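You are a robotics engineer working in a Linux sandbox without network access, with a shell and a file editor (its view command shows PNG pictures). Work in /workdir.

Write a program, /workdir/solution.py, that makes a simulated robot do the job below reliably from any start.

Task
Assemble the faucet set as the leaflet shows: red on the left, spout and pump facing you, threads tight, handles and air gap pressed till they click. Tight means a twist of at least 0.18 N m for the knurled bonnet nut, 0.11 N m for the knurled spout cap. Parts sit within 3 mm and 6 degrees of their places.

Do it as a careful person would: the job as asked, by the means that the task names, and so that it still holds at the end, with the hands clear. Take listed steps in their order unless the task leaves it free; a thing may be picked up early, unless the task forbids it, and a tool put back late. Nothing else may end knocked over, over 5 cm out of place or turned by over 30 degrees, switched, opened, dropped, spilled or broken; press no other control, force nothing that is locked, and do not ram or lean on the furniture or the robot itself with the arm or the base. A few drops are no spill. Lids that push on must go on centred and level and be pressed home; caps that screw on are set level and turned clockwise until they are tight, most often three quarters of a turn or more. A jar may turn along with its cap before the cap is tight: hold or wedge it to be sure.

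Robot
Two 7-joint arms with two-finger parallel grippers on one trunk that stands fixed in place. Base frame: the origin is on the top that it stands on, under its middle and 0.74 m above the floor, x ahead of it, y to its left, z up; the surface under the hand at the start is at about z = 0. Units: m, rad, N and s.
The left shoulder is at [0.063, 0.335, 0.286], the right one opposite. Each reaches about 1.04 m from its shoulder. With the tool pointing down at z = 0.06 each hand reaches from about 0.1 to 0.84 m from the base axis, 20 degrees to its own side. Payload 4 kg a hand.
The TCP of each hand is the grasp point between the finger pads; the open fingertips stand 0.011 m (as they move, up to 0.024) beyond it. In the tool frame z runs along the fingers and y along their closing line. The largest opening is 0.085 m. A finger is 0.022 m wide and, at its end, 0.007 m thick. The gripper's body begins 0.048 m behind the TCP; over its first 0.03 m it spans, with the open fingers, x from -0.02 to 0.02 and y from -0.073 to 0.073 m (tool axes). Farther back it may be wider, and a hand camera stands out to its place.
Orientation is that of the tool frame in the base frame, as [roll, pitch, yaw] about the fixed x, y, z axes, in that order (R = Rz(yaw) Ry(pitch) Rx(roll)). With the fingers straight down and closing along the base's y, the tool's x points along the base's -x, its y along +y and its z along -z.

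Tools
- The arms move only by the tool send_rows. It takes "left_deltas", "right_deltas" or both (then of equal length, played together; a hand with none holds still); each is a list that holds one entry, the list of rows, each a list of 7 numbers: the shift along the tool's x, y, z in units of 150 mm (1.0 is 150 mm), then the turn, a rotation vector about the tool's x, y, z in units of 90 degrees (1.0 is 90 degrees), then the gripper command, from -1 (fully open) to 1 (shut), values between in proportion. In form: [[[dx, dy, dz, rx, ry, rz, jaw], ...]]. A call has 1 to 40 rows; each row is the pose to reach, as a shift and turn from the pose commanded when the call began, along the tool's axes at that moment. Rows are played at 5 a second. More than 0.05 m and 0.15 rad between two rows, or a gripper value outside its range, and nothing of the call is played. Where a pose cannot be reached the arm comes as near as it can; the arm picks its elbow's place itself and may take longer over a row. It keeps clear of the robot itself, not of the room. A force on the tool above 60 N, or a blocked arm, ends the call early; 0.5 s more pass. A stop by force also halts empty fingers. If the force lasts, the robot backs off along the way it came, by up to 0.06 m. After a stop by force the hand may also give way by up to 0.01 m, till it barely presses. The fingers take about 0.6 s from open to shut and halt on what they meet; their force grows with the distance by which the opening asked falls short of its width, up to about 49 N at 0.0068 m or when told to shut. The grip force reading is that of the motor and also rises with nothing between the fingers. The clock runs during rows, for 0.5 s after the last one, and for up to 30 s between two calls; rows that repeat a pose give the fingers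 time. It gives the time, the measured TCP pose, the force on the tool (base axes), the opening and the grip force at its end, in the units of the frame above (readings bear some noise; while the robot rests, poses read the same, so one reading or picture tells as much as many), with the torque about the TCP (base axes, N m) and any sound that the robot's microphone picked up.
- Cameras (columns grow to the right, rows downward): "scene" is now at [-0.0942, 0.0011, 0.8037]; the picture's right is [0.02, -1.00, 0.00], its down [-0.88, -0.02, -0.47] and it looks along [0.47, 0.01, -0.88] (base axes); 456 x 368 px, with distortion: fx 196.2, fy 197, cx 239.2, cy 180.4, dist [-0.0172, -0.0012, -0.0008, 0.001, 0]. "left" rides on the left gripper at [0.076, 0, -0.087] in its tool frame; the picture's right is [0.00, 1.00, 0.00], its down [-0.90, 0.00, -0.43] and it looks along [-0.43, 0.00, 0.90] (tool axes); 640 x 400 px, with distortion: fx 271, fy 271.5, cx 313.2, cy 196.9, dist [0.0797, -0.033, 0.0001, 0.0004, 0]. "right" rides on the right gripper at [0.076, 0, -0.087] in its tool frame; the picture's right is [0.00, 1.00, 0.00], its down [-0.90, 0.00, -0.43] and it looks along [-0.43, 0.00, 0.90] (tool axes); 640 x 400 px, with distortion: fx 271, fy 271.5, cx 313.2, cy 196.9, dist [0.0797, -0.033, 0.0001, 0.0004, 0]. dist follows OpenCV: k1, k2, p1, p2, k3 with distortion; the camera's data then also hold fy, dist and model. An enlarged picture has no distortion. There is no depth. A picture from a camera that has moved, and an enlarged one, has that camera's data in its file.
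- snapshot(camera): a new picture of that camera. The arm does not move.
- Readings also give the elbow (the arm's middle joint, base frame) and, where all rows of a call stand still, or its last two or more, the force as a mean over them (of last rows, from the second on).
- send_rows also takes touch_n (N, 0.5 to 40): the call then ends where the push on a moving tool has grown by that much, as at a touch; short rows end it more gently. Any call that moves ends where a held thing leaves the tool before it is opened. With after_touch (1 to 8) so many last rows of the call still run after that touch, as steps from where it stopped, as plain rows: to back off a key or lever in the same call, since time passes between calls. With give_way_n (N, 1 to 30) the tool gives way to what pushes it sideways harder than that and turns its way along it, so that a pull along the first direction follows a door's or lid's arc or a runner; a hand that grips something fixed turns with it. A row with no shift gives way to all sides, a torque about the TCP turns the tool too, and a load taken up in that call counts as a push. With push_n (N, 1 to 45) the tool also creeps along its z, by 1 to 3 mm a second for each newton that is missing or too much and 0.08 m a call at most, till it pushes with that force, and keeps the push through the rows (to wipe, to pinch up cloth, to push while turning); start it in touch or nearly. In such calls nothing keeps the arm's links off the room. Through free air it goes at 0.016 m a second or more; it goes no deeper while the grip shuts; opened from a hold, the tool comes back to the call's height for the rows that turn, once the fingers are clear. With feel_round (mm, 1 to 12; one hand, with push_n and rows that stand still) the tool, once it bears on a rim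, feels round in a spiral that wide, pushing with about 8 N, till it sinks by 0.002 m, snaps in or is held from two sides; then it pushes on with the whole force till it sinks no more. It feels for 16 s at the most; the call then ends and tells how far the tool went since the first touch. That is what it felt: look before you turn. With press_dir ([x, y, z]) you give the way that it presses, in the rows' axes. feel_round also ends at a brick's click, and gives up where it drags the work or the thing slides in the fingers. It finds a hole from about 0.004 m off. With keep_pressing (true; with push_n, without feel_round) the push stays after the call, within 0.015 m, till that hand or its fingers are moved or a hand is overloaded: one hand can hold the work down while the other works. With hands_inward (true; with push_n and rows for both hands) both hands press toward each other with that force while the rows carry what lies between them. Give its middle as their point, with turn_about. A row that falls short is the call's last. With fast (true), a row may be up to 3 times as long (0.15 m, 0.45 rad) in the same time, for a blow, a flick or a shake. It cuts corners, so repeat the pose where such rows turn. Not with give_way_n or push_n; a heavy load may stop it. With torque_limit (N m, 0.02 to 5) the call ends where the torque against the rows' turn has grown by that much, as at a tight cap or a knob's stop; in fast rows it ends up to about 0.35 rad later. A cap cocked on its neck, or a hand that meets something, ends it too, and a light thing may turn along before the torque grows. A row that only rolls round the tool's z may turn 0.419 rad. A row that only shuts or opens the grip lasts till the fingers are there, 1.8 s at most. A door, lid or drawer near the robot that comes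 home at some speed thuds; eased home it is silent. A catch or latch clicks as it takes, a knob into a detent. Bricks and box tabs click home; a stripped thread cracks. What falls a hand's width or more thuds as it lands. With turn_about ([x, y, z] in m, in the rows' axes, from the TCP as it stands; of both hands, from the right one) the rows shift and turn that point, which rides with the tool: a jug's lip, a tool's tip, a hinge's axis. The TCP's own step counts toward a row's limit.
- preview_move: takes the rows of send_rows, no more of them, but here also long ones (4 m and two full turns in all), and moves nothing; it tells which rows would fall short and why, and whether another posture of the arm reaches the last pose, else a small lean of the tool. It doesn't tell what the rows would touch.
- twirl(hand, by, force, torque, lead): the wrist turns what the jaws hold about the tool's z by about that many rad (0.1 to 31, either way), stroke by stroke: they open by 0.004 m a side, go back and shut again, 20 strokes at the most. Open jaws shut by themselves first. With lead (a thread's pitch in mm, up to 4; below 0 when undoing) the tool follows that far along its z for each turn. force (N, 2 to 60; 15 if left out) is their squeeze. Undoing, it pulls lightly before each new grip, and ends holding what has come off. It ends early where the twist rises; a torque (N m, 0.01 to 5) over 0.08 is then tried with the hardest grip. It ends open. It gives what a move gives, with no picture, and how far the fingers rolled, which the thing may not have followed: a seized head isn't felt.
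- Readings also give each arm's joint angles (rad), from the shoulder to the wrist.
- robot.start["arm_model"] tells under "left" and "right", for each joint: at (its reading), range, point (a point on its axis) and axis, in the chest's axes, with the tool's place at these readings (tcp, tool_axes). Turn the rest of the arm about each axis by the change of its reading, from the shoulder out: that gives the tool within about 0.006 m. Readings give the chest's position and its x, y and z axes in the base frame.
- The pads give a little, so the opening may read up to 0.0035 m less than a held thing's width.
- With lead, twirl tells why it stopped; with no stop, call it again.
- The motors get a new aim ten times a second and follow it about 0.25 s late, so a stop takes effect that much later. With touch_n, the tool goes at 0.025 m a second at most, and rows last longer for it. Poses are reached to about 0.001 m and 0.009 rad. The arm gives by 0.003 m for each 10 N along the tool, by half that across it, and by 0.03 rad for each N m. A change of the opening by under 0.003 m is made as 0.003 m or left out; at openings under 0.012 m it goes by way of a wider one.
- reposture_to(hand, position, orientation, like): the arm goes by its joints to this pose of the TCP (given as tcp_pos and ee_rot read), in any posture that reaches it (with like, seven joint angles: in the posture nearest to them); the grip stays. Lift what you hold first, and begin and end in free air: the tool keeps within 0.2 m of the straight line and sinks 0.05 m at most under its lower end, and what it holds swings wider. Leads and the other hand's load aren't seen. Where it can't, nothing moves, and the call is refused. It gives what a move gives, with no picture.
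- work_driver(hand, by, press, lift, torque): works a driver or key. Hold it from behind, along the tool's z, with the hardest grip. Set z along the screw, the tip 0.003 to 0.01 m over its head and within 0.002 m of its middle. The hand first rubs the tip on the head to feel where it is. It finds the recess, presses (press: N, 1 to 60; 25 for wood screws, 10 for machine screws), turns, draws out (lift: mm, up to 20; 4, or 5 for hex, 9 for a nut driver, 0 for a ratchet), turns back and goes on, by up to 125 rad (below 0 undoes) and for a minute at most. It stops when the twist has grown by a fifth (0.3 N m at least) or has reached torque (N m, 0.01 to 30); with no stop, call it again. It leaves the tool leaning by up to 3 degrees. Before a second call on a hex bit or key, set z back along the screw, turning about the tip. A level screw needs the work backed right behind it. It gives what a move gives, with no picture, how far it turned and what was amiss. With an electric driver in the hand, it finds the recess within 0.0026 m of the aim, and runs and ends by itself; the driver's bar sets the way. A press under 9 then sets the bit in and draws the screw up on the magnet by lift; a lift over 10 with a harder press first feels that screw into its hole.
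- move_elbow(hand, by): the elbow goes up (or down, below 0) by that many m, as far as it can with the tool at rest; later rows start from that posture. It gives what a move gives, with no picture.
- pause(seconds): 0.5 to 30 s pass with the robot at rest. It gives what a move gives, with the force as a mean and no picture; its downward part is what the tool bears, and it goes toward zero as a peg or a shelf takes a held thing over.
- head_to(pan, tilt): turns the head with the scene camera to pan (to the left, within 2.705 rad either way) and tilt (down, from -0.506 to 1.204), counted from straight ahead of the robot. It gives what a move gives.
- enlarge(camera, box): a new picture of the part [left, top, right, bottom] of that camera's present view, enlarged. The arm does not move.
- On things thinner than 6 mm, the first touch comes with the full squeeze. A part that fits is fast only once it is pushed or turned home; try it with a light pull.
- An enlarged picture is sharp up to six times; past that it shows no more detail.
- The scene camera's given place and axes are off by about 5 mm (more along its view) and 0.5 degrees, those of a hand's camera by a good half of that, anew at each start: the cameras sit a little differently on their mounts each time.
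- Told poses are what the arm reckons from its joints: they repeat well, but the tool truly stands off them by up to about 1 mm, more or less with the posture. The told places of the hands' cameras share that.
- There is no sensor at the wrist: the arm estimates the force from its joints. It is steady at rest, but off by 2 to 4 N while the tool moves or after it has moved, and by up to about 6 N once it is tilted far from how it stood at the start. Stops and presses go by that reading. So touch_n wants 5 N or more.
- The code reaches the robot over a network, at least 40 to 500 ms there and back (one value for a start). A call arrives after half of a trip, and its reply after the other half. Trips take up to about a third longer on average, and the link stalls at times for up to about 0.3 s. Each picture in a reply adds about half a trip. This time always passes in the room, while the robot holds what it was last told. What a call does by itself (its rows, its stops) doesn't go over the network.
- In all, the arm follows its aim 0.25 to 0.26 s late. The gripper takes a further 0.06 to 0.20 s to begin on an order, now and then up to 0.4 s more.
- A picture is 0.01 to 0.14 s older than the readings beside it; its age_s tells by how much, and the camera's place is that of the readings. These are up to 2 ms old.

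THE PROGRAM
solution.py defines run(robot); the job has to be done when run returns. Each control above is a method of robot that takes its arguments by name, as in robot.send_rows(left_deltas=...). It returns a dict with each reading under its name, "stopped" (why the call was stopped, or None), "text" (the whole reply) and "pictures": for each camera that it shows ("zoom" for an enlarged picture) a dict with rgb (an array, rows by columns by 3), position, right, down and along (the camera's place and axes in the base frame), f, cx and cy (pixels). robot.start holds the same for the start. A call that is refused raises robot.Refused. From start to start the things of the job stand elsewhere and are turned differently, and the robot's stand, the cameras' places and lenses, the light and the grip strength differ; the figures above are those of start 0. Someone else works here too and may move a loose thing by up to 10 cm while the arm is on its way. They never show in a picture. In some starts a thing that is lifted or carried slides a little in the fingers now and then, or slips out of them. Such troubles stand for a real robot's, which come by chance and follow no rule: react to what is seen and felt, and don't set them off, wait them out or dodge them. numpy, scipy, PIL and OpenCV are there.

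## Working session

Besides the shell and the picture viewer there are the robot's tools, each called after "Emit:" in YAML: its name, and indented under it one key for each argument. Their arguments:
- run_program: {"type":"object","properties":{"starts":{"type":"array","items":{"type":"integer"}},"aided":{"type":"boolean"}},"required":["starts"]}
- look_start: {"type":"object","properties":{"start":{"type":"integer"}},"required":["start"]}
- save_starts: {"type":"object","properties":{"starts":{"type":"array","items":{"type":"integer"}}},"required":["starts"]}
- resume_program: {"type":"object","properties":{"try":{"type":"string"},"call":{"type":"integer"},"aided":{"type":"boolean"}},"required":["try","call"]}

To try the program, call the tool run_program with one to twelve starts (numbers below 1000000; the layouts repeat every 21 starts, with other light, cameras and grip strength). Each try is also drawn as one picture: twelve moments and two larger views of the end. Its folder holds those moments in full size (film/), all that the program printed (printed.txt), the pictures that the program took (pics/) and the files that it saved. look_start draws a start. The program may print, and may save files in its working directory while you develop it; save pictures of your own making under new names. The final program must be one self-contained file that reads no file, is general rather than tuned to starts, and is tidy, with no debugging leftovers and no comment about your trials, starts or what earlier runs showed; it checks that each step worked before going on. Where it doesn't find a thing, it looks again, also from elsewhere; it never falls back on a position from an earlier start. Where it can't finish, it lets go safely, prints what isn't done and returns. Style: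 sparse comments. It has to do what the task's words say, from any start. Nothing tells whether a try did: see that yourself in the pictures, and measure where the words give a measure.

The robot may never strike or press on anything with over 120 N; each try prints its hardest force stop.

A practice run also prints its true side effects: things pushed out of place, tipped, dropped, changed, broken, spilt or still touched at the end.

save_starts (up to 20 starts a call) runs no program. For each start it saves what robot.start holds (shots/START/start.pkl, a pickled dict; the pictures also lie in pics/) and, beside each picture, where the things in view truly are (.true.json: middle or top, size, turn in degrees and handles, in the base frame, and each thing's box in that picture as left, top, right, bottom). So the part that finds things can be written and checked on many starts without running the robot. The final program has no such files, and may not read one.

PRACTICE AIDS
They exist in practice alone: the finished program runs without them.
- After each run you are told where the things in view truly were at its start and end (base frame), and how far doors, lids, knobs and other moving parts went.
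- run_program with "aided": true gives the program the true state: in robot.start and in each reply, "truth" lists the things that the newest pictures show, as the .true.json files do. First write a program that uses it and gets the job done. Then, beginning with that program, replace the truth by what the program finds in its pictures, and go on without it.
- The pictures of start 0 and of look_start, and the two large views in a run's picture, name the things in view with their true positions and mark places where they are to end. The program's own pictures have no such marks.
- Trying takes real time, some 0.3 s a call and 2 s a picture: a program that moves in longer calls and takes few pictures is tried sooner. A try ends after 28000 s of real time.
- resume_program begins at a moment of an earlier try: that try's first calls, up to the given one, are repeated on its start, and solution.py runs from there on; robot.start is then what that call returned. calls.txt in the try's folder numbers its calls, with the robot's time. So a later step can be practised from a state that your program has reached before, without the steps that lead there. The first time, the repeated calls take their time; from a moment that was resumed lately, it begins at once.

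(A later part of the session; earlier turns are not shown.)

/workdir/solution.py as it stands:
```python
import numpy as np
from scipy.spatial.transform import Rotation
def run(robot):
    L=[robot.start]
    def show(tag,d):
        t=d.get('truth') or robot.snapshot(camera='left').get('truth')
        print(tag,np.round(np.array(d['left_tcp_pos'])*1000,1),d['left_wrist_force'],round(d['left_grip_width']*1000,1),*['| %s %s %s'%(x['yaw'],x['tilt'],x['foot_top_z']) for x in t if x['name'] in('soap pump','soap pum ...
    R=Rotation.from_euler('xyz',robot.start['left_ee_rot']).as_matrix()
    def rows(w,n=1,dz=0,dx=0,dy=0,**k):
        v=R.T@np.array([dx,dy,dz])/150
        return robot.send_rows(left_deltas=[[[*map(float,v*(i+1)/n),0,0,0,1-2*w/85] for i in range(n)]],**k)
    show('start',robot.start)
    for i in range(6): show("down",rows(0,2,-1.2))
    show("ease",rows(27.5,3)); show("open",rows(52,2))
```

```bash
cd /workdir && wc -l src/*.py && cat build.sh && diff -r src tmp/src_037 && echo same
```

```text
   103 src/10_geom.py
   238 src/20_shapes.py
   174 src/25_parts.py
   355 src/30_vision.py
   196 src/40_arm.py
   362 src/50_bench.py
   347 src/60_worker.py
   420 src/70_fitter.py
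  2195 total
#!/bin/bash
cd /workdir; cat src/*.py "$@" > solution.py; python3 -m py_compile solution.py
same
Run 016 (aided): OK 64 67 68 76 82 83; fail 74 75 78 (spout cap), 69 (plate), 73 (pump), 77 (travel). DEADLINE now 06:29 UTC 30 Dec
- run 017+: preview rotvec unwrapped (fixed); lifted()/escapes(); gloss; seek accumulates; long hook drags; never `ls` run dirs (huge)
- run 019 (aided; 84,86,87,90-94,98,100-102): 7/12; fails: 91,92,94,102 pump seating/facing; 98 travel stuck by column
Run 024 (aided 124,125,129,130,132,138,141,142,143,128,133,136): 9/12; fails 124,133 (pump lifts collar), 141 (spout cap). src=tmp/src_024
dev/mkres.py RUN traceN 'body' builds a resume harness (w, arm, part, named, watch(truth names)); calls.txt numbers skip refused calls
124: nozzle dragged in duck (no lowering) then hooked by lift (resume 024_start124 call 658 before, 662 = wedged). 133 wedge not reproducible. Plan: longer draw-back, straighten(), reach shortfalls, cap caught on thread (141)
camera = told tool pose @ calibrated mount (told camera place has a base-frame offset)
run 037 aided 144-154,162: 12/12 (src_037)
```

```bash
cd /workdir && cat src/70_fitter.py
```

```text
# ---------------------------------------------------------------- the job

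PITCH = 1.5


class Fitter(Worker):
    def __init__(self, robot):
        super().__init__(robot)
        self.done = []
        self.aimed = None       # the arm and tool pose of the present attempt

    def approach(self, part, seat):
        """Brings a hand close over the part, looking as it goes, until a plan fits what it sees."""
        bench, stuck = self.bench, 0
        for _ in range(8):
            if part.pose is None:
                self.seek(part)
            move = bench.plan(part, seat)
            if move.cost == np.inf:
                stuck += self.spot(self.overlook(part.middle * [1, 1, 0], 0.3), part)
                if stuck > 1 and seat and (other := bench.neighbour(part)):
                    self.move_aside(other)
                continue
            arm, before, self.aimed = move.arm, part.pose, (move.arm, move.take.tool)
            self.travel(arm, move.take.hover, move.take.posture)
            if self.spot(arm, part) and (move := bench.follow(move, part, before)):
                before, rise = part.pose, np.clip(part.points()[:, 2].max() - move.take.tool[2, 3], 0, 0.04) + 0.02
                arm.jaws(move.take.opening)
                arm.go(shift(z=rise) @ move.take.entry, step=0.025)
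                if self.confirm(arm, part) and (move := bench.follow(move, part, before)):
                    return move
            bench.misses.append(self.aimed)
        part.lose(refute=True)
        raise Trouble('there is no way to take it')

    def reach_in(self, arm, tool):
        arm.aim = arm.pose
        if not arm.feel(self.bench.entry(tool, arm.opening)[0], tool):
            raise Trouble('the fingers met something on the way down')

    def draw_back(self, arm):
        arm.line(self.bench.entry(arm.aim, arm.opening)[0], step=0.012)

    def fetch(self, part, seat=True):
        """Takes the part up or, where it has no room for that, pushes it to where it has more."""
        move = self.approach(part, seat)
        arm, part.handled = move.arm, True
        arm.jaws(move.take.opening)
        self.reach_in(arm, move.take.tool)
        if not move.width:
            start = arm.pose
            part.pushes += ((part.middle, unit(move.slide)),)
            arm.feel(pose(move.slide) @ arm.aim, step=0.003, force=12)
            part.pose = pose((arm.pose - start)[:3, 3] - unit(move.slide) * 0.006) @ part.pose
            arm.line(pose(-unit(move.slide) * 0.004) @ arm.aim, step=0.004)
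            self.draw_back(arm)
            return move
        if abs(arm.jaws(0) - move.width) > 0.0045:
            raise Trouble('the fingers did not get it')
        across = (inv(arm.pose) @ move.take.tool)[1, 3]
        arm.load, arm.held, arm.shown = part, shift(y=-across) @ inv(arm.pose) @ part.pose, None
        arm.go(shift(z=0.004) @ arm.aim, step=0.004)
        if move.slide.any() and not arm.feel(pose(move.slide) @ arm.aim, force=12):
            self.release(arm, move.take.opening)
            raise Trouble('it is caught under the deck')
        arm.go(shift(z=0.035) @ arm.aim, step=0.012)
        self.sight_load(arm)
        return move

    def move_aside(self, part):
        move = self.fetch(part, seat=False)
        if move.width:
            self.lay_down(move.arm)

    def carry(self, arm, goals, rise):
        """Takes the load over the best of the goals; gives that goal and the opening to let go with."""
        put = self.bench.put(arm, self.bench.relief(arm.load), inv(arm.held), arm.width, goals, rise)
        if put.cost == np.inf:
            raise Trouble('it cannot be put there as it sits in the fingers')
        self.aimed, hover = (arm, put.tool), at_height(put.tool, put.hover[2, 3])
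        q = arm.links.inverse(hover, put.posture, 1.0)[0]
        self.travel(arm, *((put.hover, put.posture) if q is None else (hover, q)))
        return put.tool @ arm.held, put.opening

    def release(self, arm, opening):
        part, arm.load = arm.load, None
        if part:
            part.pose = arm.pose @ arm.held
        arm.jaws(opening)
        self.draw_back(arm)

    def lay_down(self, arm):
        part = arm.load
        for _ in range(3):
            planned = arm.held
            goal, opening = self.carry(arm, self.bench.layings(part, self.bench.relief(part), planned), PUT_RISE)
            try:
                self.sight_load(arm)
            except Trouble:
                break
            if near(planned, arm.held, 0.004, 6 * DEG):
                break
        arm.feel(part.shape.standing(goal, -0.008) @ inv(arm.held), step=0.003, force=7)
        self.release(arm, opening)
        part.pose = part.settled(part.pose, 0)

    def line_up(self, arm, part, goal):
        """Lowers the load by eye to just over its way in; gives the goal as seen, or None if the load slid."""
        planned, error = arm.held, pose()
        height = self.bench.place(part)[2, 3] + (part.entry + 6) * MM
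        for doubt in (1.5, 0.6, 0.4, 0.4):
            self.sight_load(arm)
            if not near(planned, arm.held, 0.004, 6 * DEG):
                return None
            error = self.sight_place(arm, part, error, doubt)
            above = at_height(error @ goal, height)
            if near(part.pose, above, 0.0025, 2 * DEG):
                break
            arm.go(shift(z=0.015) @ above @ inv(arm.held), step=0.02)
            arm.feel(above @ inv(arm.held))
        return error @ goal

    def peck(self, arm):
        """Sets the load down lightly round about what stops it, until it finds its way in."""
        stop = arm.pose
        for i in range(1, 70):
            aside = pose(turn(EZ, 2.4 * i)[:3, 0] * 0.00062 * np.sqrt(i + 2)) @ stop
            arm.play([at_height(arm.aim, stop[2, 3] + 0.002)] + [shift(z=up * MM) @ aside for up in (2, 2, 0, -2.4, -2.4)])
            if arm.pose[2, 3] < stop[2, 3] - 0.0009:
                return True
        return False

    def sink(self, arm, part, goal):
        """Lowers the load onto its place, giving way to what guides it; tells whether it got there."""
        home, tool = self.bench.place(part)[2, 3], goal @ inv(arm.held)
        let_fall = goal[2, 3] > home + 0.003
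        slack = max(min((part.entry - part.stands_off) / 2, 6), part.sinks) * MM

        def excess():
            return (arm.pose @ arm.held)[2, 3] - max(goal[2, 3] + 0.003, home + part.stands_off * MM + slack)

        start, calm, bottom = arm.pose, arm.force, tool[2, 3] - (0 if let_fall else 0.003)
        arm.aim, planned, goals = start, arm.held, [at_height(tool, start[2, 3] - 0.004)]
        for _ in range(6):
            if arm.feel(*goals, at_height(tool, bottom), step=0.0025, force=6) and let_fall:
                arm.feel(shift(z=home - goal[2, 3]) @ arm.aim, step=0.0015, force=6)
                break
            before, goals = excess(), []
            arm.push(9)
            side = (arm.force - calm) * [1, 1, 0]
            if excess() > 0:
                self.sight_load(arm)
            if excess() <= 0 or not near(planned, arm.held, np.inf, 4 * DEG):
                break
            if np.linalg.norm(side) > 3.5:
                arm.line(pose(side * 0.00015 + EZ * 0.001) @ arm.aim)
            elif excess() > before - 0.002 and not self.peck(arm):
                break
            tool = arm.aim
        self.sight_load(arm)
        if excess() <= 0:
            return True
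        arm.aim = stop = arm.pose
        if not arm.feel(at_height(arm.aim, start[2, 3] + 0.01), force=20) and part.torque:
            # It has caught its thread, and so is on.
            arm.line(stop)
            return True
        self.sight_load(arm)
        return False

    def duck(self, arm, part):
        """Opens wide and lowers the hand, so that what juts out over a finger comes off it and is not dragged along."""
        relief, arm.load, arm.opening = self.bench.relief(part), None, 0.052
        hand, ahead = hand_points(arm.opening), arm.aim @ shift(z=tip_reach(arm.width) - tip_reach(arm.opening))
        room = -max(relief.sunk(apply(T, hand), 0.002) for T in (ahead, self.bench.entry(ahead, arm.opening)[0]))
        arm.line(ahead, ahead)
        arm.feel(shift(z=-np.clip(room - 0.002, 0, 0.02)) @ ahead, step=0.003, force=7)
        ways = [arm.aim @ shift(z=-far) for far in (0.09, 0.07, 0.05, 0.035)]
        arm.feel(next((T for T in ways if relief.sunk(apply(T, hand), 0.002) < 0), ways[-1]))

    def seat(self, arm, part):
        bench, blocked = self.bench, 0
        for _ in range(5):
            goal, opening = self.carry(arm, bench.seatings(part, bench.relief(part)), part.entry * MM + PUT_RISE)
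            goal = self.line_up(arm, part, goal)
            if goal is None:
                continue
            if self.sink(arm, part, goal):
                x, y, _ = np.abs(apply(arm.held, part.shape.hull())).T
                if ((x < 0.03) & (y > arm.width / 2 + 0.012)).any():
                    self.duck(arm, part)
                else:
                    self.release(arm, opening)
                part.pose = bench.seated(part, part.stands_off * MM)
                return self.check(part, part.stands_off, arm)
            blocked += 1
            if blocked == 2:
                break
        raise Trouble('it does not go on')

    def inspect(self, part, high=0.0, arm=None):
        """Tells whether the part is seen to sit on its place, at most so many mm too high."""
        place, swivels = self.bench.place(part), part.order == 1
        for arm in (None if swivels else arm, None):
            box = box_around(part.points(0.01), 0.025 if swivels else 0.008)
            view = self.look(arm or self.overlook(part.middle, 0.24), box, part)
            frame, start = pose(place[:3, 3] + EZ * (part.middle - place[:3, 3])), part.pose
            if part.order:
                trials = [(start @ turn(EZ, yaw * DEG), spreads(2, 2, 1.5, 0.7, 0.7, 7)) for yaw in (0, 18, -18, 38, -38)]
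                start = start @ turn(EZ, yaw_of(inv(start) @ match(view, part.shape, trials, frame).pose))
            trials = [(start, spreads(1.5, 1.5, 1.5, 0.7, 0.7, 3)), (start, spreads(4, 4, 4, 5, 5, 8))]
            trials += [(shift(z=rise) @ start, spreads(4, 4, 4, 6, 6, 10)) for rise in (0.008, 0.016)]
            seen = match(view, part.shape, trials, frame, 0.12)
            there, off = seen.plausible() and seen.weight > 2.5, apply(seen.pose @ inv(place), frame[:3, 3]) - frame[:3, 3]
            if there and np.less([np.hypot(*off[:2]), off[2], lean_of(seen.pose)], [0.006, (high + 3) * MM, 4 * DEG]).all():
                part.pose = seen.pose
                part.pose = self.bench.seated(part, high * MM)
                return True
        if there:
            part.pose = seen.pose
        return False

    def check(self, part, high=0.0, arm=None):
        part.fitted = self.inspect(part, high, arm)
        if not part.fitted:
            raise Trouble('it does not sit right')

    def come_over(self, part, grips, way=()):
        """Brings a hand over the fitted part, for a grip with room to lead it that way; gives the tool's goal."""
        bench, options = self.bench, []
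        relief = bench.relief(part)
        for arm, grip, S in itertools.product(self.arms, grips, part.twins):
            stances = [bench.stance(arm, relief, T @ S @ grip.tool, grip.width, 0.08, (0.005,)) for T in (part.pose, *way)]
            cost = max(stance.cost for stance in stances) + grip.cost + (arm is not self.active)
            if cost < np.inf:
                options.append((cost + 0.2 * np.abs(stances[0].posture - arm.joints).sum(), arm, stances[0]))
        if not options:
            raise Trouble('there is no room to get at it')
        _, arm, stance = min(options, key=lambda option: option[0])
        self.aimed = arm, stance.tool
        self.travel(arm, stance.hover, stance.posture)
        error = self.sight_place(arm, part)
        arm.jaws(stance.opening)
        arm.go(shift(z=0.005) @ error @ stance.entry, step=0.02)
        return arm, error, error @ stance.tool

    def screw(self, part, by):
        """Screws the part down or, below 0, up; tells whether it got tight and how far the fingers rolled."""
        grip = cheapest(part.grips)
        grip = dataclasses.replace(grip, tool=shift(z=0.002) @ grip.tool)
        arm, _, tool = self.come_over(part, [grip], [part.pose @ turn(EZ, angle) for angle in (1, -1)])
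        self.reach_in(arm, tool)
        rolled = 0
        for _ in range(4 if by > 0 else 1):
            arm.call('twirl', hand=arm.name, by=by, force=20, torque=part.torque * (1 if by > 0 else 3),
                     lead=np.sign(by) * PITCH)
            rolled += abs(self.cell.reading.get('fingers rolled', 0))
            if tight := 'rose to the torque' in self.cell.reading['text']:
                break
        self.release(arm, grip.width + 0.012)
        return tight, rolled

    def tighten(self, part):
        tight, rolled = self.screw(part, 30)
        part.pose = self.bench.seated(part)
        if not tight:
            self.check(part, part.stands_off, self.active)
            raise Trouble('it does not get tight')
        if rolled < 10 and not self.inspect(part, 0, self.active):
            self.screw(part, -22)
            part.fitted = False
            raise Trouble('it jammed on its thread')

    def press(self, part):
        tips = Grip(shift(z=part.shape.hull()[:, 2].max()) @ downward() @ shift(z=-tip_reach(0)), 0, 0, True)
        arm, _, tool = self.come_over(part, [tips])
        arm.feel(shift(z=-0.01) @ tool, step=0.003, force=7)
        for force in (30, 45):
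            if not self.cell.clicked:
                arm.push(force)
        if not self.cell.clicked:
            arm.line(shift(z=-0.018) @ arm.aim, step=0.001)
        arm.aim = arm.pose
        arm.line(shift(z=0.045) @ arm.aim, step=0.015)
        arm.jaws(OPEN)
        part.pose = self.bench.seated(part)
        if not self.cell.clicked:
            self.check(part, part.stands_off, arm)
            raise Trouble('it did not click')

    def guide(self, part, *goals):
        """Takes hold of the part where it sits and leads it through the goals."""
        way = [blend(a, b, t) for a, b in zip((part.pose, *goals), goals) for t in np.linspace(0.05, 1, 20)]
        arm, error, tool = self.come_over(part, [grip for grip in part.grips if grip.seats], way[::-7])
        self.reach_in(arm, tool)
        width, grip = arm.jaws(0), inv(error @ part.pose) @ tool
        arm.play([error @ T @ grip for T in way], touch_n=12)
        part.pose = arm.pose @ inv(grip)
        self.release(arm, width + 0.01)
        part.pose = self.bench.seated(part, part.stands_off * MM)
        self.check(part, part.stands_off, arm)

    def face(self, part):
        """Swivels the part until it stands as in the leaflet; tells whether that was needed."""
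        for turned in range(4):
            angle = wrap(yaw_of(self.bench.place(part)) - yaw_of(part.pose), 2 * np.pi / part.order)
            if abs(angle) < 3 * DEG:
                return turned > 0
            self.guide(part, part.pose @ turn(EZ, angle))
        raise Trouble('it does not turn as the leaflet shows')

    def mend_socket(self, part):
        """Sees to it that the part's socket still sits in its hole; if the two lean there, leads them upright."""
        bench, socket, place = self.bench, part.socket, self.bench.place(part)
        if part.pose is not None and near(part.pose, place, 0.05, np.inf):
            part.lose()
        if part.pose is None and (seen := self.sight_leaning(part)) is not None:
            part.pose, socket.pose, socket.fitted = seen, bench.place(socket), True
            rise = seen[2, 3] - place[2, 3] - 0.003
            if lean_of(seen) < 4 * DEG and rise < 0:
                return self.check(part)
            return self.guide(part, bench.seated(part, rise), bench.seated(part, -0.006))
        socket.fitted = socket.fitted and self.inspect(socket)
        if not socket.fitted:
            self.install(socket)

    def install(self, part):
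        if part.fitted and part.order == 1:
            self.check(part)
        if part.socket and part.handled and not part.fitted:
            self.mend_socket(part)
        for _ in range(5):
            if part.fitted:
                break
            move = self.fetch(part)
            self.cell.clicked = False
            if move.seats:
                self.seat(move.arm, part)
            elif move.width:
                self.lay_down(move.arm)
        if not part.fitted:
            raise Trouble('it cannot be taken in a way that fits')
        if part.order == 1 or part.order == 4 and not self.cell.clicked:
            self.face(part)
        if part.torque:
            self.tighten(part)
        if part.clicks and not self.cell.clicked:
            self.press(part)

    def review(self):
        """Looks the finished faucet over and turns back what has swung aside."""
        named = {part.name: part for part in self.bench.parts}
        if not self.inspect(named['spout']):
            raise Trouble('the spout is not seen in its place')
        if self.face(named['spout']):
            self.tighten(named['spout cap'])
        self.install(named['soap pump'])

    def let_go(self):
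        """Frees the hand at work, laying down what it holds or looking where that has fallen."""
        arm = self.active
        if arm is None or self.bench.pose is None:
            return
        part = arm.load
        if part and arm.width > 0.003:
            self.lay_down(arm)
            return
        self.release(arm, min(arm.width + 0.01, OPEN))
        if part and np.hypot(*(part.pose - self.bench.place(part))[:2, 3]) < 0.05:
            part.pose = guess = self.bench.seated(part, part.stands_off * MM)
            part.fitted = self.inspect(part, part.stands_off)
            if part.pose is not guess:
                return
        if part:
            part.lose()

    def persist(self, name, step, *arguments):
        """Tries a step until it has worked, clearing up after each failure."""
        for attempt in range(9):
            try:
                if attempt:
                    self.let_go()
                step(*arguments)
                self.done.append(name)
                return
            except Exception as trouble:
                print(f'{name}: {trouble}')
                self.bench.misses += [self.aimed] * (self.aimed is not None)
                self.aimed = None
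        raise Trouble(f'gave up on the {name}')

    def give_up(self):
        """Lays down what a hand still holds or, failing that, lowers it until it touches and lets go."""
            self.let_go()
        for arm in [arm for arm in self.arms if arm.load]:
            with contextlib.suppress(Trouble):
                arm.feel(at_height(arm.aim, 0))
            self.release(arm, min(arm.width + 0.01, OPEN))

    def clear_hands(self):
        for arm in sorted(self.arms, key=lambda arm: arm is not self.active):
            self.park(arm)

    def work(self):
        steps = [('survey', self.survey), *[(part.name, self.install, part) for part in self.bench.parts],
                 ('last look', self.review)]
        try:
            self.persist('start', self.clear_hands)
            for step in steps:
                self.persist(*step)
        except Trouble as trouble:
            print(f'Not done, since it {trouble}:', ', '.join(name for name, *_ in steps if name not in self.done))
            self.give_up()
        with contextlib.suppress(Trouble):
            self.persist('end', self.clear_hands)


def run(robot):
    Fitter(robot).work()
```

```bash
cd /workdir && cat src/25_parts.py src/40_arm.py
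```

```text
# ---------------------------------------------------------------- parts

@dataclasses.dataclass
class Hold:
    """Where the pads may take a part: they close along the frame's y, with their tips between z = 0 and height."""
    frame: np.ndarray
    width: float
    height: float
    most_tilt: float = 180
    cost: float = 0.0
    seats: bool = True
    depth: float = 0.0          # if set, how far the corners of slanting pads reach past the frame's z

    def grips(self):
        for tilt in np.arange(-self.most_tilt, self.most_tilt + 1, 15) * DEG:
            side, down = abs(np.sin(tilt)), abs(np.cos(tilt))
            beyond = 4 * side if down > 0.4 else min(8.0, self.width / 2 - 1)
            beyond = (self.depth - 11 * down) / side if self.depth and side > 0.6 else beyond
            z = 11 * side + beyond * down if down > 0.4 or self.height >= 22 else self.height / 2
            z = z if np.cos(tilt) > -0.1 else self.height - z
            for flip in (0, np.pi):
                tool = shift(z=z * MM) @ downward(flip, tilt) @ shift(z=beyond * MM - tip_reach(self.width * MM))
                yield Grip(self.frame @ tool, self.width * MM, self.cost + 1.5 * tilt ** 2, self.seats)


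@dataclasses.dataclass
class Grip:
    tool: np.ndarray
    width: float
    cost: float
    seats: bool


@dataclasses.dataclass(eq=False)
class Part:
    name: str
    shape: Shape
    place: tuple                # y and z of its foot on the deck
    entry: float                # how far above its place it begins to go on
    holds: list
    rests: list                 # the tips and spins with which it can lie
    usual: int = 1              # how many of those are to be expected unless it has fallen
    order: int = 0              # of its symmetry; 0 if it is round
    facing: float = 0.0
    torque: float = 0.0
    clicks: bool = False
    sinks: float = 0.0          # from how far above its place it slides home by itself
    stands_off: float = 0.0     # how far above its place it stays until it is turned or pressed home
    stands: tuple = ()          # its poses in a holder
    hooks: tuple = ()           # holes that a fingertip can drag it by
    socket: 'Part' = None       # a loose part that it stands in
    pose: np.ndarray = None
    fitted: bool = False
    handled: bool = False       # it may no longer lie as it was put out
    last: np.ndarray = None     # where it was before it went missing
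    refuted: tuple = ()         # places where it was wrongly thought to be
    pushes: tuple = ()          # where it lay when it was pushed, and which way

    def lose(self, refute=False):
        if self.pose is not None:
            self.refuted += (self.pose[:3, 3],) * refute
            self.pose, self.last, self.handled = None, self.middle, True

    def points(self, cell=0.003):
        return apply(self.pose, self.shape.hull(cell))

    @property
    def middle(self):
        return self.points().mean(0)

    @property
    def plain(self):
        """Whether it is round and all chrome, and so easily taken for another such part."""
        return not self.order and (self.shape.skin[:, 9] == CHROME).all()

    @property
    def twins(self):
        count = self.order or 24
        return [turn(EZ, 2 * np.pi * i / count) for i in range(count)]

    def resting(self, rest):
        """Its pose when it lies so, with its middle over the origin."""
        R = turn(EX, rest[0] * DEG) @ turn(EZ, rest[1] * DEG)
        return self.shape.standing(pose(-apply(R, self.shape.hull(0.001).mean(0))) @ R)

    def settled(self, T, height):
        """The rest that the part comes to from T."""
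        ups = [(turn(EX, tip * DEG) @ turn(EZ, spin * DEG) @ S)[2, :3] for tip, spin in self.rests for S in self.twins]
        up = T[:3, :3] @ max(ups, key=lambda up: up @ T[2, :3])
        tip = turn(unit(np.cross(up, EZ)), np.arccos(min(up[2], 1)))
        return self.shape.standing(about(apply(T, self.shape.hull().mean(0)), tip) @ T, height)

    def yaws(self, T):
        """The turns about the vertical that make the part at T look different."""
        level = abs(T[2, 2]) > 0.98
        if level and not self.order:
            return [0.0]
        span = 2 * np.pi / (self.order if level else 1)
        radius = np.linalg.norm(apply(T, self.shape.hull())[:, :2].std(0))
        return np.linspace(0, span, int(span * radius / 0.003) + 1, endpoint=False)

    def grips(self):
        found = [grip for hold in self.holds for grip in hold.grips()]
        return [grip for grip in found if (self.order or grip.tool[1, 1] < 0.5) and self.clears(grip)]

    def clears(self, grip):
        """Whether the hand touches the part with its pads alone."""
        x, y, z = apply(inv(grip.tool), self.shape.hull(0.0015)).T / MM
        out = np.abs(y) - grip.width / 2 / MM
        fingers = [(np.abs(x) < half + 1) & (out > 1) & (out < thick + 5) & (z > low) & (z < high + 1.5)
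                   for half, thick, low, high in finger_blocks(grip.width)]
        return not np.any(fingers) and z[np.abs(x) < 26].min() > -42 and z.min() > -70


def hold(z, width, height, x=0.0, yaw=0.0, **options):
    return Hold(shift(x * MM, 0, z * MM) @ turn(EZ, yaw * DEG), width, height, **options)


def sideways(frame, width):
    """Holds on a tube along the frame's x, for a part that lies on its side."""
    return [Hold(frame @ turn(EX, a) @ shift(z=-0.004), width, 8, 30, 1, False) for a in (np.pi / 2, -np.pi / 2)]


def endwise(length):
    """A hold on both ends of a part that lies on its side."""
    return Hold(shift(z=length / 2 * MM) @ turn(EX, np.pi / 2) @ shift(z=-0.004), length, 0, 0, 2, False)


def catalogue():
    """The parts in the leaflet's order."""
    tumbles = [(0, 0), (180, 0), (90, 0)]
    sides = [('hot', RED, 100), ('cold', BLUE, -100)]
    nut = nut_shape()
    parts = [Part(f'{name} cartridge', cartridge_shape(colour), (y, 93.7), 25.3,
                  [hold(31.5, 14, 10, most_tilt=30), hold(45, 9, 19, most_tilt=90, cost=0.5),
                   hold(0, 20, 22, most_tilt=135, seats=False), endwise(63.6)],
                  [(0, 0), (82, 0), (105, 0)]) for name, colour, y in sides]
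    parts.append(Part('deck plate', plate_shape(), (0, 84), 95,
                      [hold(3, 56, 17, x, most_tilt=30, cost=c) for x, c in ((42, 0), (62, 0.6))]
                      + [hold(3, 56, 14, x, cost=c, seats=False) for x, c in ((0, 0), (50, 0.5), (100, 2))],
                      [(0, 0)], order=2, facing=np.pi / 2, sinks=12, hooks=[(-0.1, 0, 0), (0.1, 0, 0)]))
    parts += [Part(f'{name} bonnet nut', nut, (y, 111), 46.3, [hold(3, 40.5, 12), endwise(18)], tumbles,
                   torque=0.27, stands_off=4.5) for name, _, y in sides]
    parts.append(Part('spout', spout_shape(), (0, 104), 75,
                      [hold(49, 38, 22, yaw=90, most_tilt=60), hold(29, 18, 20, 55, most_tilt=30, cost=5),
                       *sideways(shift(0.055, 0, 0.0424) @ turn(EY, -0.33), 18)],
                      [(90, -3), (-90, 3), (-16, 90)], usual=0, order=1, facing=np.pi,
                      stands=[shift(z=0.012) @ turn(EY, 3 * DEG)]))
    parts.append(Part('spout cap', spout_cap_shape(), (0, 169), 10, [hold(2, 36.5, 14), endwise(24)], tumbles,
                      torque=0.18, stands_off=5))
    parts += [Part(f'{name} handle', handle_shape(colour), (y, 105), 52.3,
                   [hold(8, 49, 18, yaw=45), hold(49, 58, 18, most_tilt=45, cost=1.5), endwise(67.6),
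                    *[hold(2, 49, 24, yaw=yaw, cost=2, seats=False) for yaw in (0, 22, 45, 68)],
                    *[Hold(pointing((17, 0, 58.5), EX) @ turn(EZ, yaw * DEG), 10.5, 12, 60, 4, False)
                      for yaw in (0, 45, 90, 135)]],
                   [(0, 0), (180, 0), (90, 45)], order=4, clicks=True, stands_off=3) for name, colour, y in sides]
    parts.append(Part('air gap cap', gap_cap_shape(), (-178, 106), 13, [hold(3, 35, 12), endwise(17.8)], tumbles,
                      clicks=True, stands_off=3))
    collar = Part('pump collar', collar_shape(), (178, 66), 18,
                  [hold(21, 40, 12), hold(2, 25, 12, cost=1, seats=False), endwise(36)], tumbles + [(69, 0)], sinks=6)
    parts.append(collar)
    parts.append(Part('air gap cover', cover_shape(), (-178, 88), 36, [hold(20, 43, 23), endwise(46)], tumbles,
                      clicks=True, stands_off=3))
    # Only the highest of these holds sets the pump down without a drop.
    crosswise = [hold(z, width, 22, yaw=90 + spin, most_tilt=90, cost=cost, seats=not cost, depth=5 * (not cost))
                 for z, width, cost in ((73, 26, 0), (68, 26, 0.3), (50, 14, 1)) for spin in (-7.5, 7.5)]
    parts.append(Part('soap pump', pump_shape(), (178, 27), 75,
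                      [*[hold(84, 26, 24, yaw=yaw, most_tilt=30, cost=abs(yaw) / 100) for yaw in (0, 30, -30)],
                       hold(95, 7, 9, 38, most_tilt=30, cost=5), *crosswise, *sideways(shift(0.032, 0, 0.101), 7)],
                      [(90, -7.5), (-90, 7.5)], usual=2, order=1, facing=np.pi, sinks=7, stands=[shift(z=0.003)],
                      socket=collar))
    return parts

# ---------------------------------------------------------------- arms

OPEN = 0.085


def spin(axis, angles):
    return Rotation.from_rotvec(np.multiply.outer(angles, axis)).as_matrix()


def zyz(R):
    """Both sets of z-y-z angles of each rotation."""
    a = np.stack([np.arctan2(R[:, 1, 2], R[:, 0, 2]), np.arccos(np.clip(R[:, 2, 2], -1, 1)),
                  np.arctan2(R[:, 2, 1], -R[:, 2, 0])], -1)
    return a, wrap(a * [1, -1, 1] + [np.pi, 0, np.pi])


class Linkage:
    """The arm as a ball joint, a hinge and a ball joint."""
    SWIVELS = np.linspace(-1.2, 1.2, 13) + 0.01

    def __init__(self, model, chest):
        T, points, axes = pose(), [], []
        for point, axis, at in zip(model['point'], model['axis'], model['at']):
            points.append(apply(T, point))
            axes.append(T[:3, :3] @ axis)
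            T = T @ about(point, turn(axis, -at))
        self.signs = np.sign(np.sum(axes, 1))
        self.shoulder = np.array([*points[0][:2], points[1][2]]) + chest
        self.lengths = np.diff([points[1][2], points[3][2], points[5][2], apply(T, model['tcp'])[2]])
        self.flange = T[:3, :3] @ np.transpose(model['tool_axes'])
        self.low, self.high = np.transpose(model['range'])

    def forward(self, q):
        """The tool's pose, and the places of shoulder, elbow and wrist."""
        R, points = np.eye(3), [self.shoulder]
        for i, angle in enumerate(q * self.signs):
            R = R @ turn(EY if i % 2 else EZ, angle)[:3, :3]
            if i % 2:
                points.append(points[-1] + R[:, 2] * self.lengths[i // 2])
        return pose(points[3], R @ self.flange), np.array(points[:3])

    def inverse(self, T, near=None, pull=0.1):
        """The easiest posture for a pose and its strain, or None."""
        upper, fore, hand = self.lengths
        reach = T[:3, 3] - hand * T[:3, 2] - self.shoulder
        d = np.linalg.norm(reach)
        bend = np.arccos(np.clip((d * d - upper ** 2 - fore ** 2) / (2 * upper * fore), -1, 1))
        if not 0.3 < bend < self.high[3] - 0.06:
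            return None, np.inf
        u = reach / d
        up = unit(EZ - u[2] * u)
        along = (d * d + upper ** 2 - fore ** 2) / (2 * d)
        out = np.outer(np.cos(self.SWIVELS), up) + np.outer(np.sin(self.SWIVELS), np.cross(u, up))
        z = (along * u + np.sqrt(upper ** 2 - along ** 2) * out) / upper
        y = np.cross(out, u)
        arm = np.stack([np.cross(y, z), y, z], -1)
        wrist = zyz((arm @ turn(EY, bend)[:3, :3]).transpose(0, 2, 1) @ T[:3, :3] @ self.flange.T)[0]
        q = np.vstack([np.column_stack([s, np.full(len(s), bend), wrist]) for s in zyz(arm)]) * self.signs
        room = np.minimum(q - self.low, self.high - q)
        strain = 4 * (np.maximum(0.5 - room, 0) ** 2).sum(1) + np.tile(self.SWIVELS ** 2, 2)
        strain += 0.1 * q[:, 2] ** 2 + 4 * np.maximum(0.5 - q[:, 5], 0) ** 2
        forearm = self.shoulder + np.linspace(upper * z, np.tile(reach, (len(z), 1)), 5)
        for column, clear in (((0, 0), 0.125), (self.shoulder[:2] * [1, -1], 0.17)):
            strain += 300 * np.tile(np.maximum(clear - np.linalg.norm(forearm[..., :2] - column, axis=2).min(0), 0), 2)
        strain[np.delete(room, 3, 1).min(1) < 0.08] = np.inf
        best = np.argmin(strain if near is None else strain + pull * ((q - near) ** 2).sum(1))
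        return (q[best], strain[best]) if np.isfinite(strain[best]) else (None, np.inf)


class Arm:
    def __init__(self, cell, name):
        start = cell.robot.start
        self.cell, self.name, self.side = cell, name, 1 if name == 'left' else -1
        self.links = Linkage(start['arm_model'][name], np.array(start['chest position']))
        self.aim, self.opening = self.pose, OPEN
        self.camera = inv(self.pose) @ eye_of(start['pictures'][name])
        self.load = None        # the part in the fingers
        self.held = pose()      # its pose in the tool's frame
        self.shown = None       # that pose as the camera last showed it

    def read(self, key):
        return np.array(self.cell.reading[f'{self.name}_{key}'])

    @property
    def pose(self):
        return pose(self.read('tcp_pos'), Rotation.from_euler('xyz', self.read('ee_rot')).as_matrix())

    @property
    def joints(self):
        return self.read('joint angles')

    @property
    def width(self):
        return float(self.read('grip_width'))

    @property
    def force(self):
        return self.read('wrist_force')

    @property
    def limbs(self):
        """Its column, upper arm and forearm as shapes at their poses."""
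        joints = np.vstack([self.links.shoulder * [1, 1, 0], self.links.forward(self.joints)[1]])
        return [(limb_shape(round(np.linalg.norm(b - a) / MM)), pointing(a / MM, b - a))
                for a, b in zip(joints, joints[1:])]

    def call(self, name, aim=None, **arguments):
        """Makes a call that moves the arm; tells whether it ran to its end."""
        reply = self.cell.call(name, **arguments)
        short = reply['stopped'] or 'out of reach' in reply['text']
        self.aim = self.pose if short or aim is None else aim
        if self.load and ('left the tool' in reply['text'] or self.width < 0.003):
            raise Lost('it slipped out of the fingers')
        return not short

    def rows(self, poses):
        """The poses as rows, with rotation vectors that run on smoothly past half a turn."""
        jaw, rows, last = float(np.clip(1 - 2 * self.opening / OPEN, -1, 1)), [], np.zeros(3)
        for D in [inv(self.aim) @ T for T in poses]:
            r = rotvec(D)
            last = min(r, r - 2 * np.pi * unit(r), key=lambda r: np.linalg.norm(r - last))
            rows.append([*map(float, D[:3, 3] / 0.15), *map(float, last / (np.pi / 2)), jaw])
        return {self.name + '_deltas': [rows]}

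    def reaches(self, poses):
        """Whether the way is in reach, but for a joint that begins at its end."""
        text = self.cell.call('preview_move', **self.rows(poses[::-1][::len(poses) // 40 + 1][::-1]))['text']
        return bool(re.search(r'every row is in reach|short: row 1(, 2)? \(row 1: joint', text))

    def play(self, poses, **options):
        for i in range(0, len(poses), 40):
            some = poses[i:i + 40]
            if not self.call('send_rows', None if 'push_n' in options else some[-1], **self.rows(some), **options):
                return False
        return True

    def line(self, *goals, step=0.04, swing=0.14, **options):
        poses, here = [], self.aim
        for goal in goals:
            far, angle = gap(here, goal)
            count = max(1, int(np.ceil(max(far / step, angle / swing))))
            poses += [blend(here, goal, (i + 1) / count) for i in range(count)]
            here = goal
        return self.play(poses, **options)

    def go(self, *goals, **options):
        if not self.line(*goals, **options):
            raise Trouble('the hand could not get there')

    def feel(self, *goals, step=0.004, force=9):
        """Moves slowly through the goals; tells whether it got there without a touch."""
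        return self.line(*goals, step=step, swing=0.03, touch_n=force)

    def push(self, force, rows=10, **options):
        self.play([self.aim] * rows, push_n=force, press_dir=(-self.aim[2, :3]).tolist(), **options)

    def jaws(self, opening):
        self.opening = opening
        self.play([self.aim])
        return self.width

    def jump(self, T, q):
        return self.call('reposture_to', T, hand=self.name, position=T[:3, 3].tolist(), like=q.tolist(),
                         orientation=Rotation.from_matrix(T[:3, :3]).as_euler('xyz').tolist())


class Cell:
    """The robot with its latest readings and its cameras."""

    def __init__(self, robot):
        self.robot, self.reading, self.clicked = robot, dict(robot.start), False
        self.arms = [Arm(self, 'left'), Arm(self, 'right')]
        self.lenses = robot.start['pictures']
        self.wood = {name: bench_tone(picture) for name, picture in self.lenses.items()}

    def call(self, name, **arguments):
        try:
            reply = getattr(self.robot, name)(**arguments)
        except self.robot.Refused as refusal:
            reply = {'stopped': 'refused', 'text': str(refusal)}
        self.reading.update(reply)
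        self.clicked |= 'snap' in reply['text']
        return reply

    def photograph(self, camera, eye, points):
        """An enlarged picture of the points, as far as the camera at eye has them in its field."""
        lens = self.lenses[camera]
        size = np.array(lens['rgb'].shape[1::-1])
        p = apply(inv(eye), points)
        uv = np.clip((lens['cx'], lens['cy']) + lens['f'] * p[:, :2] / np.maximum(p[:, 2:], 0.02), 0, size)
        half = size / 2 * np.clip(((np.ptp(uv, axis=0) + 12) / size).max(), 0.2, 1)
        middle = np.clip((uv.min(0) + uv.max(0)) / 2, half, size - half)
        box = np.round([*(middle - half), *(middle + half)]).astype(int).tolist()
        return self.call('enlarge', camera=camera, box=box)['pictures']['zoom']
```

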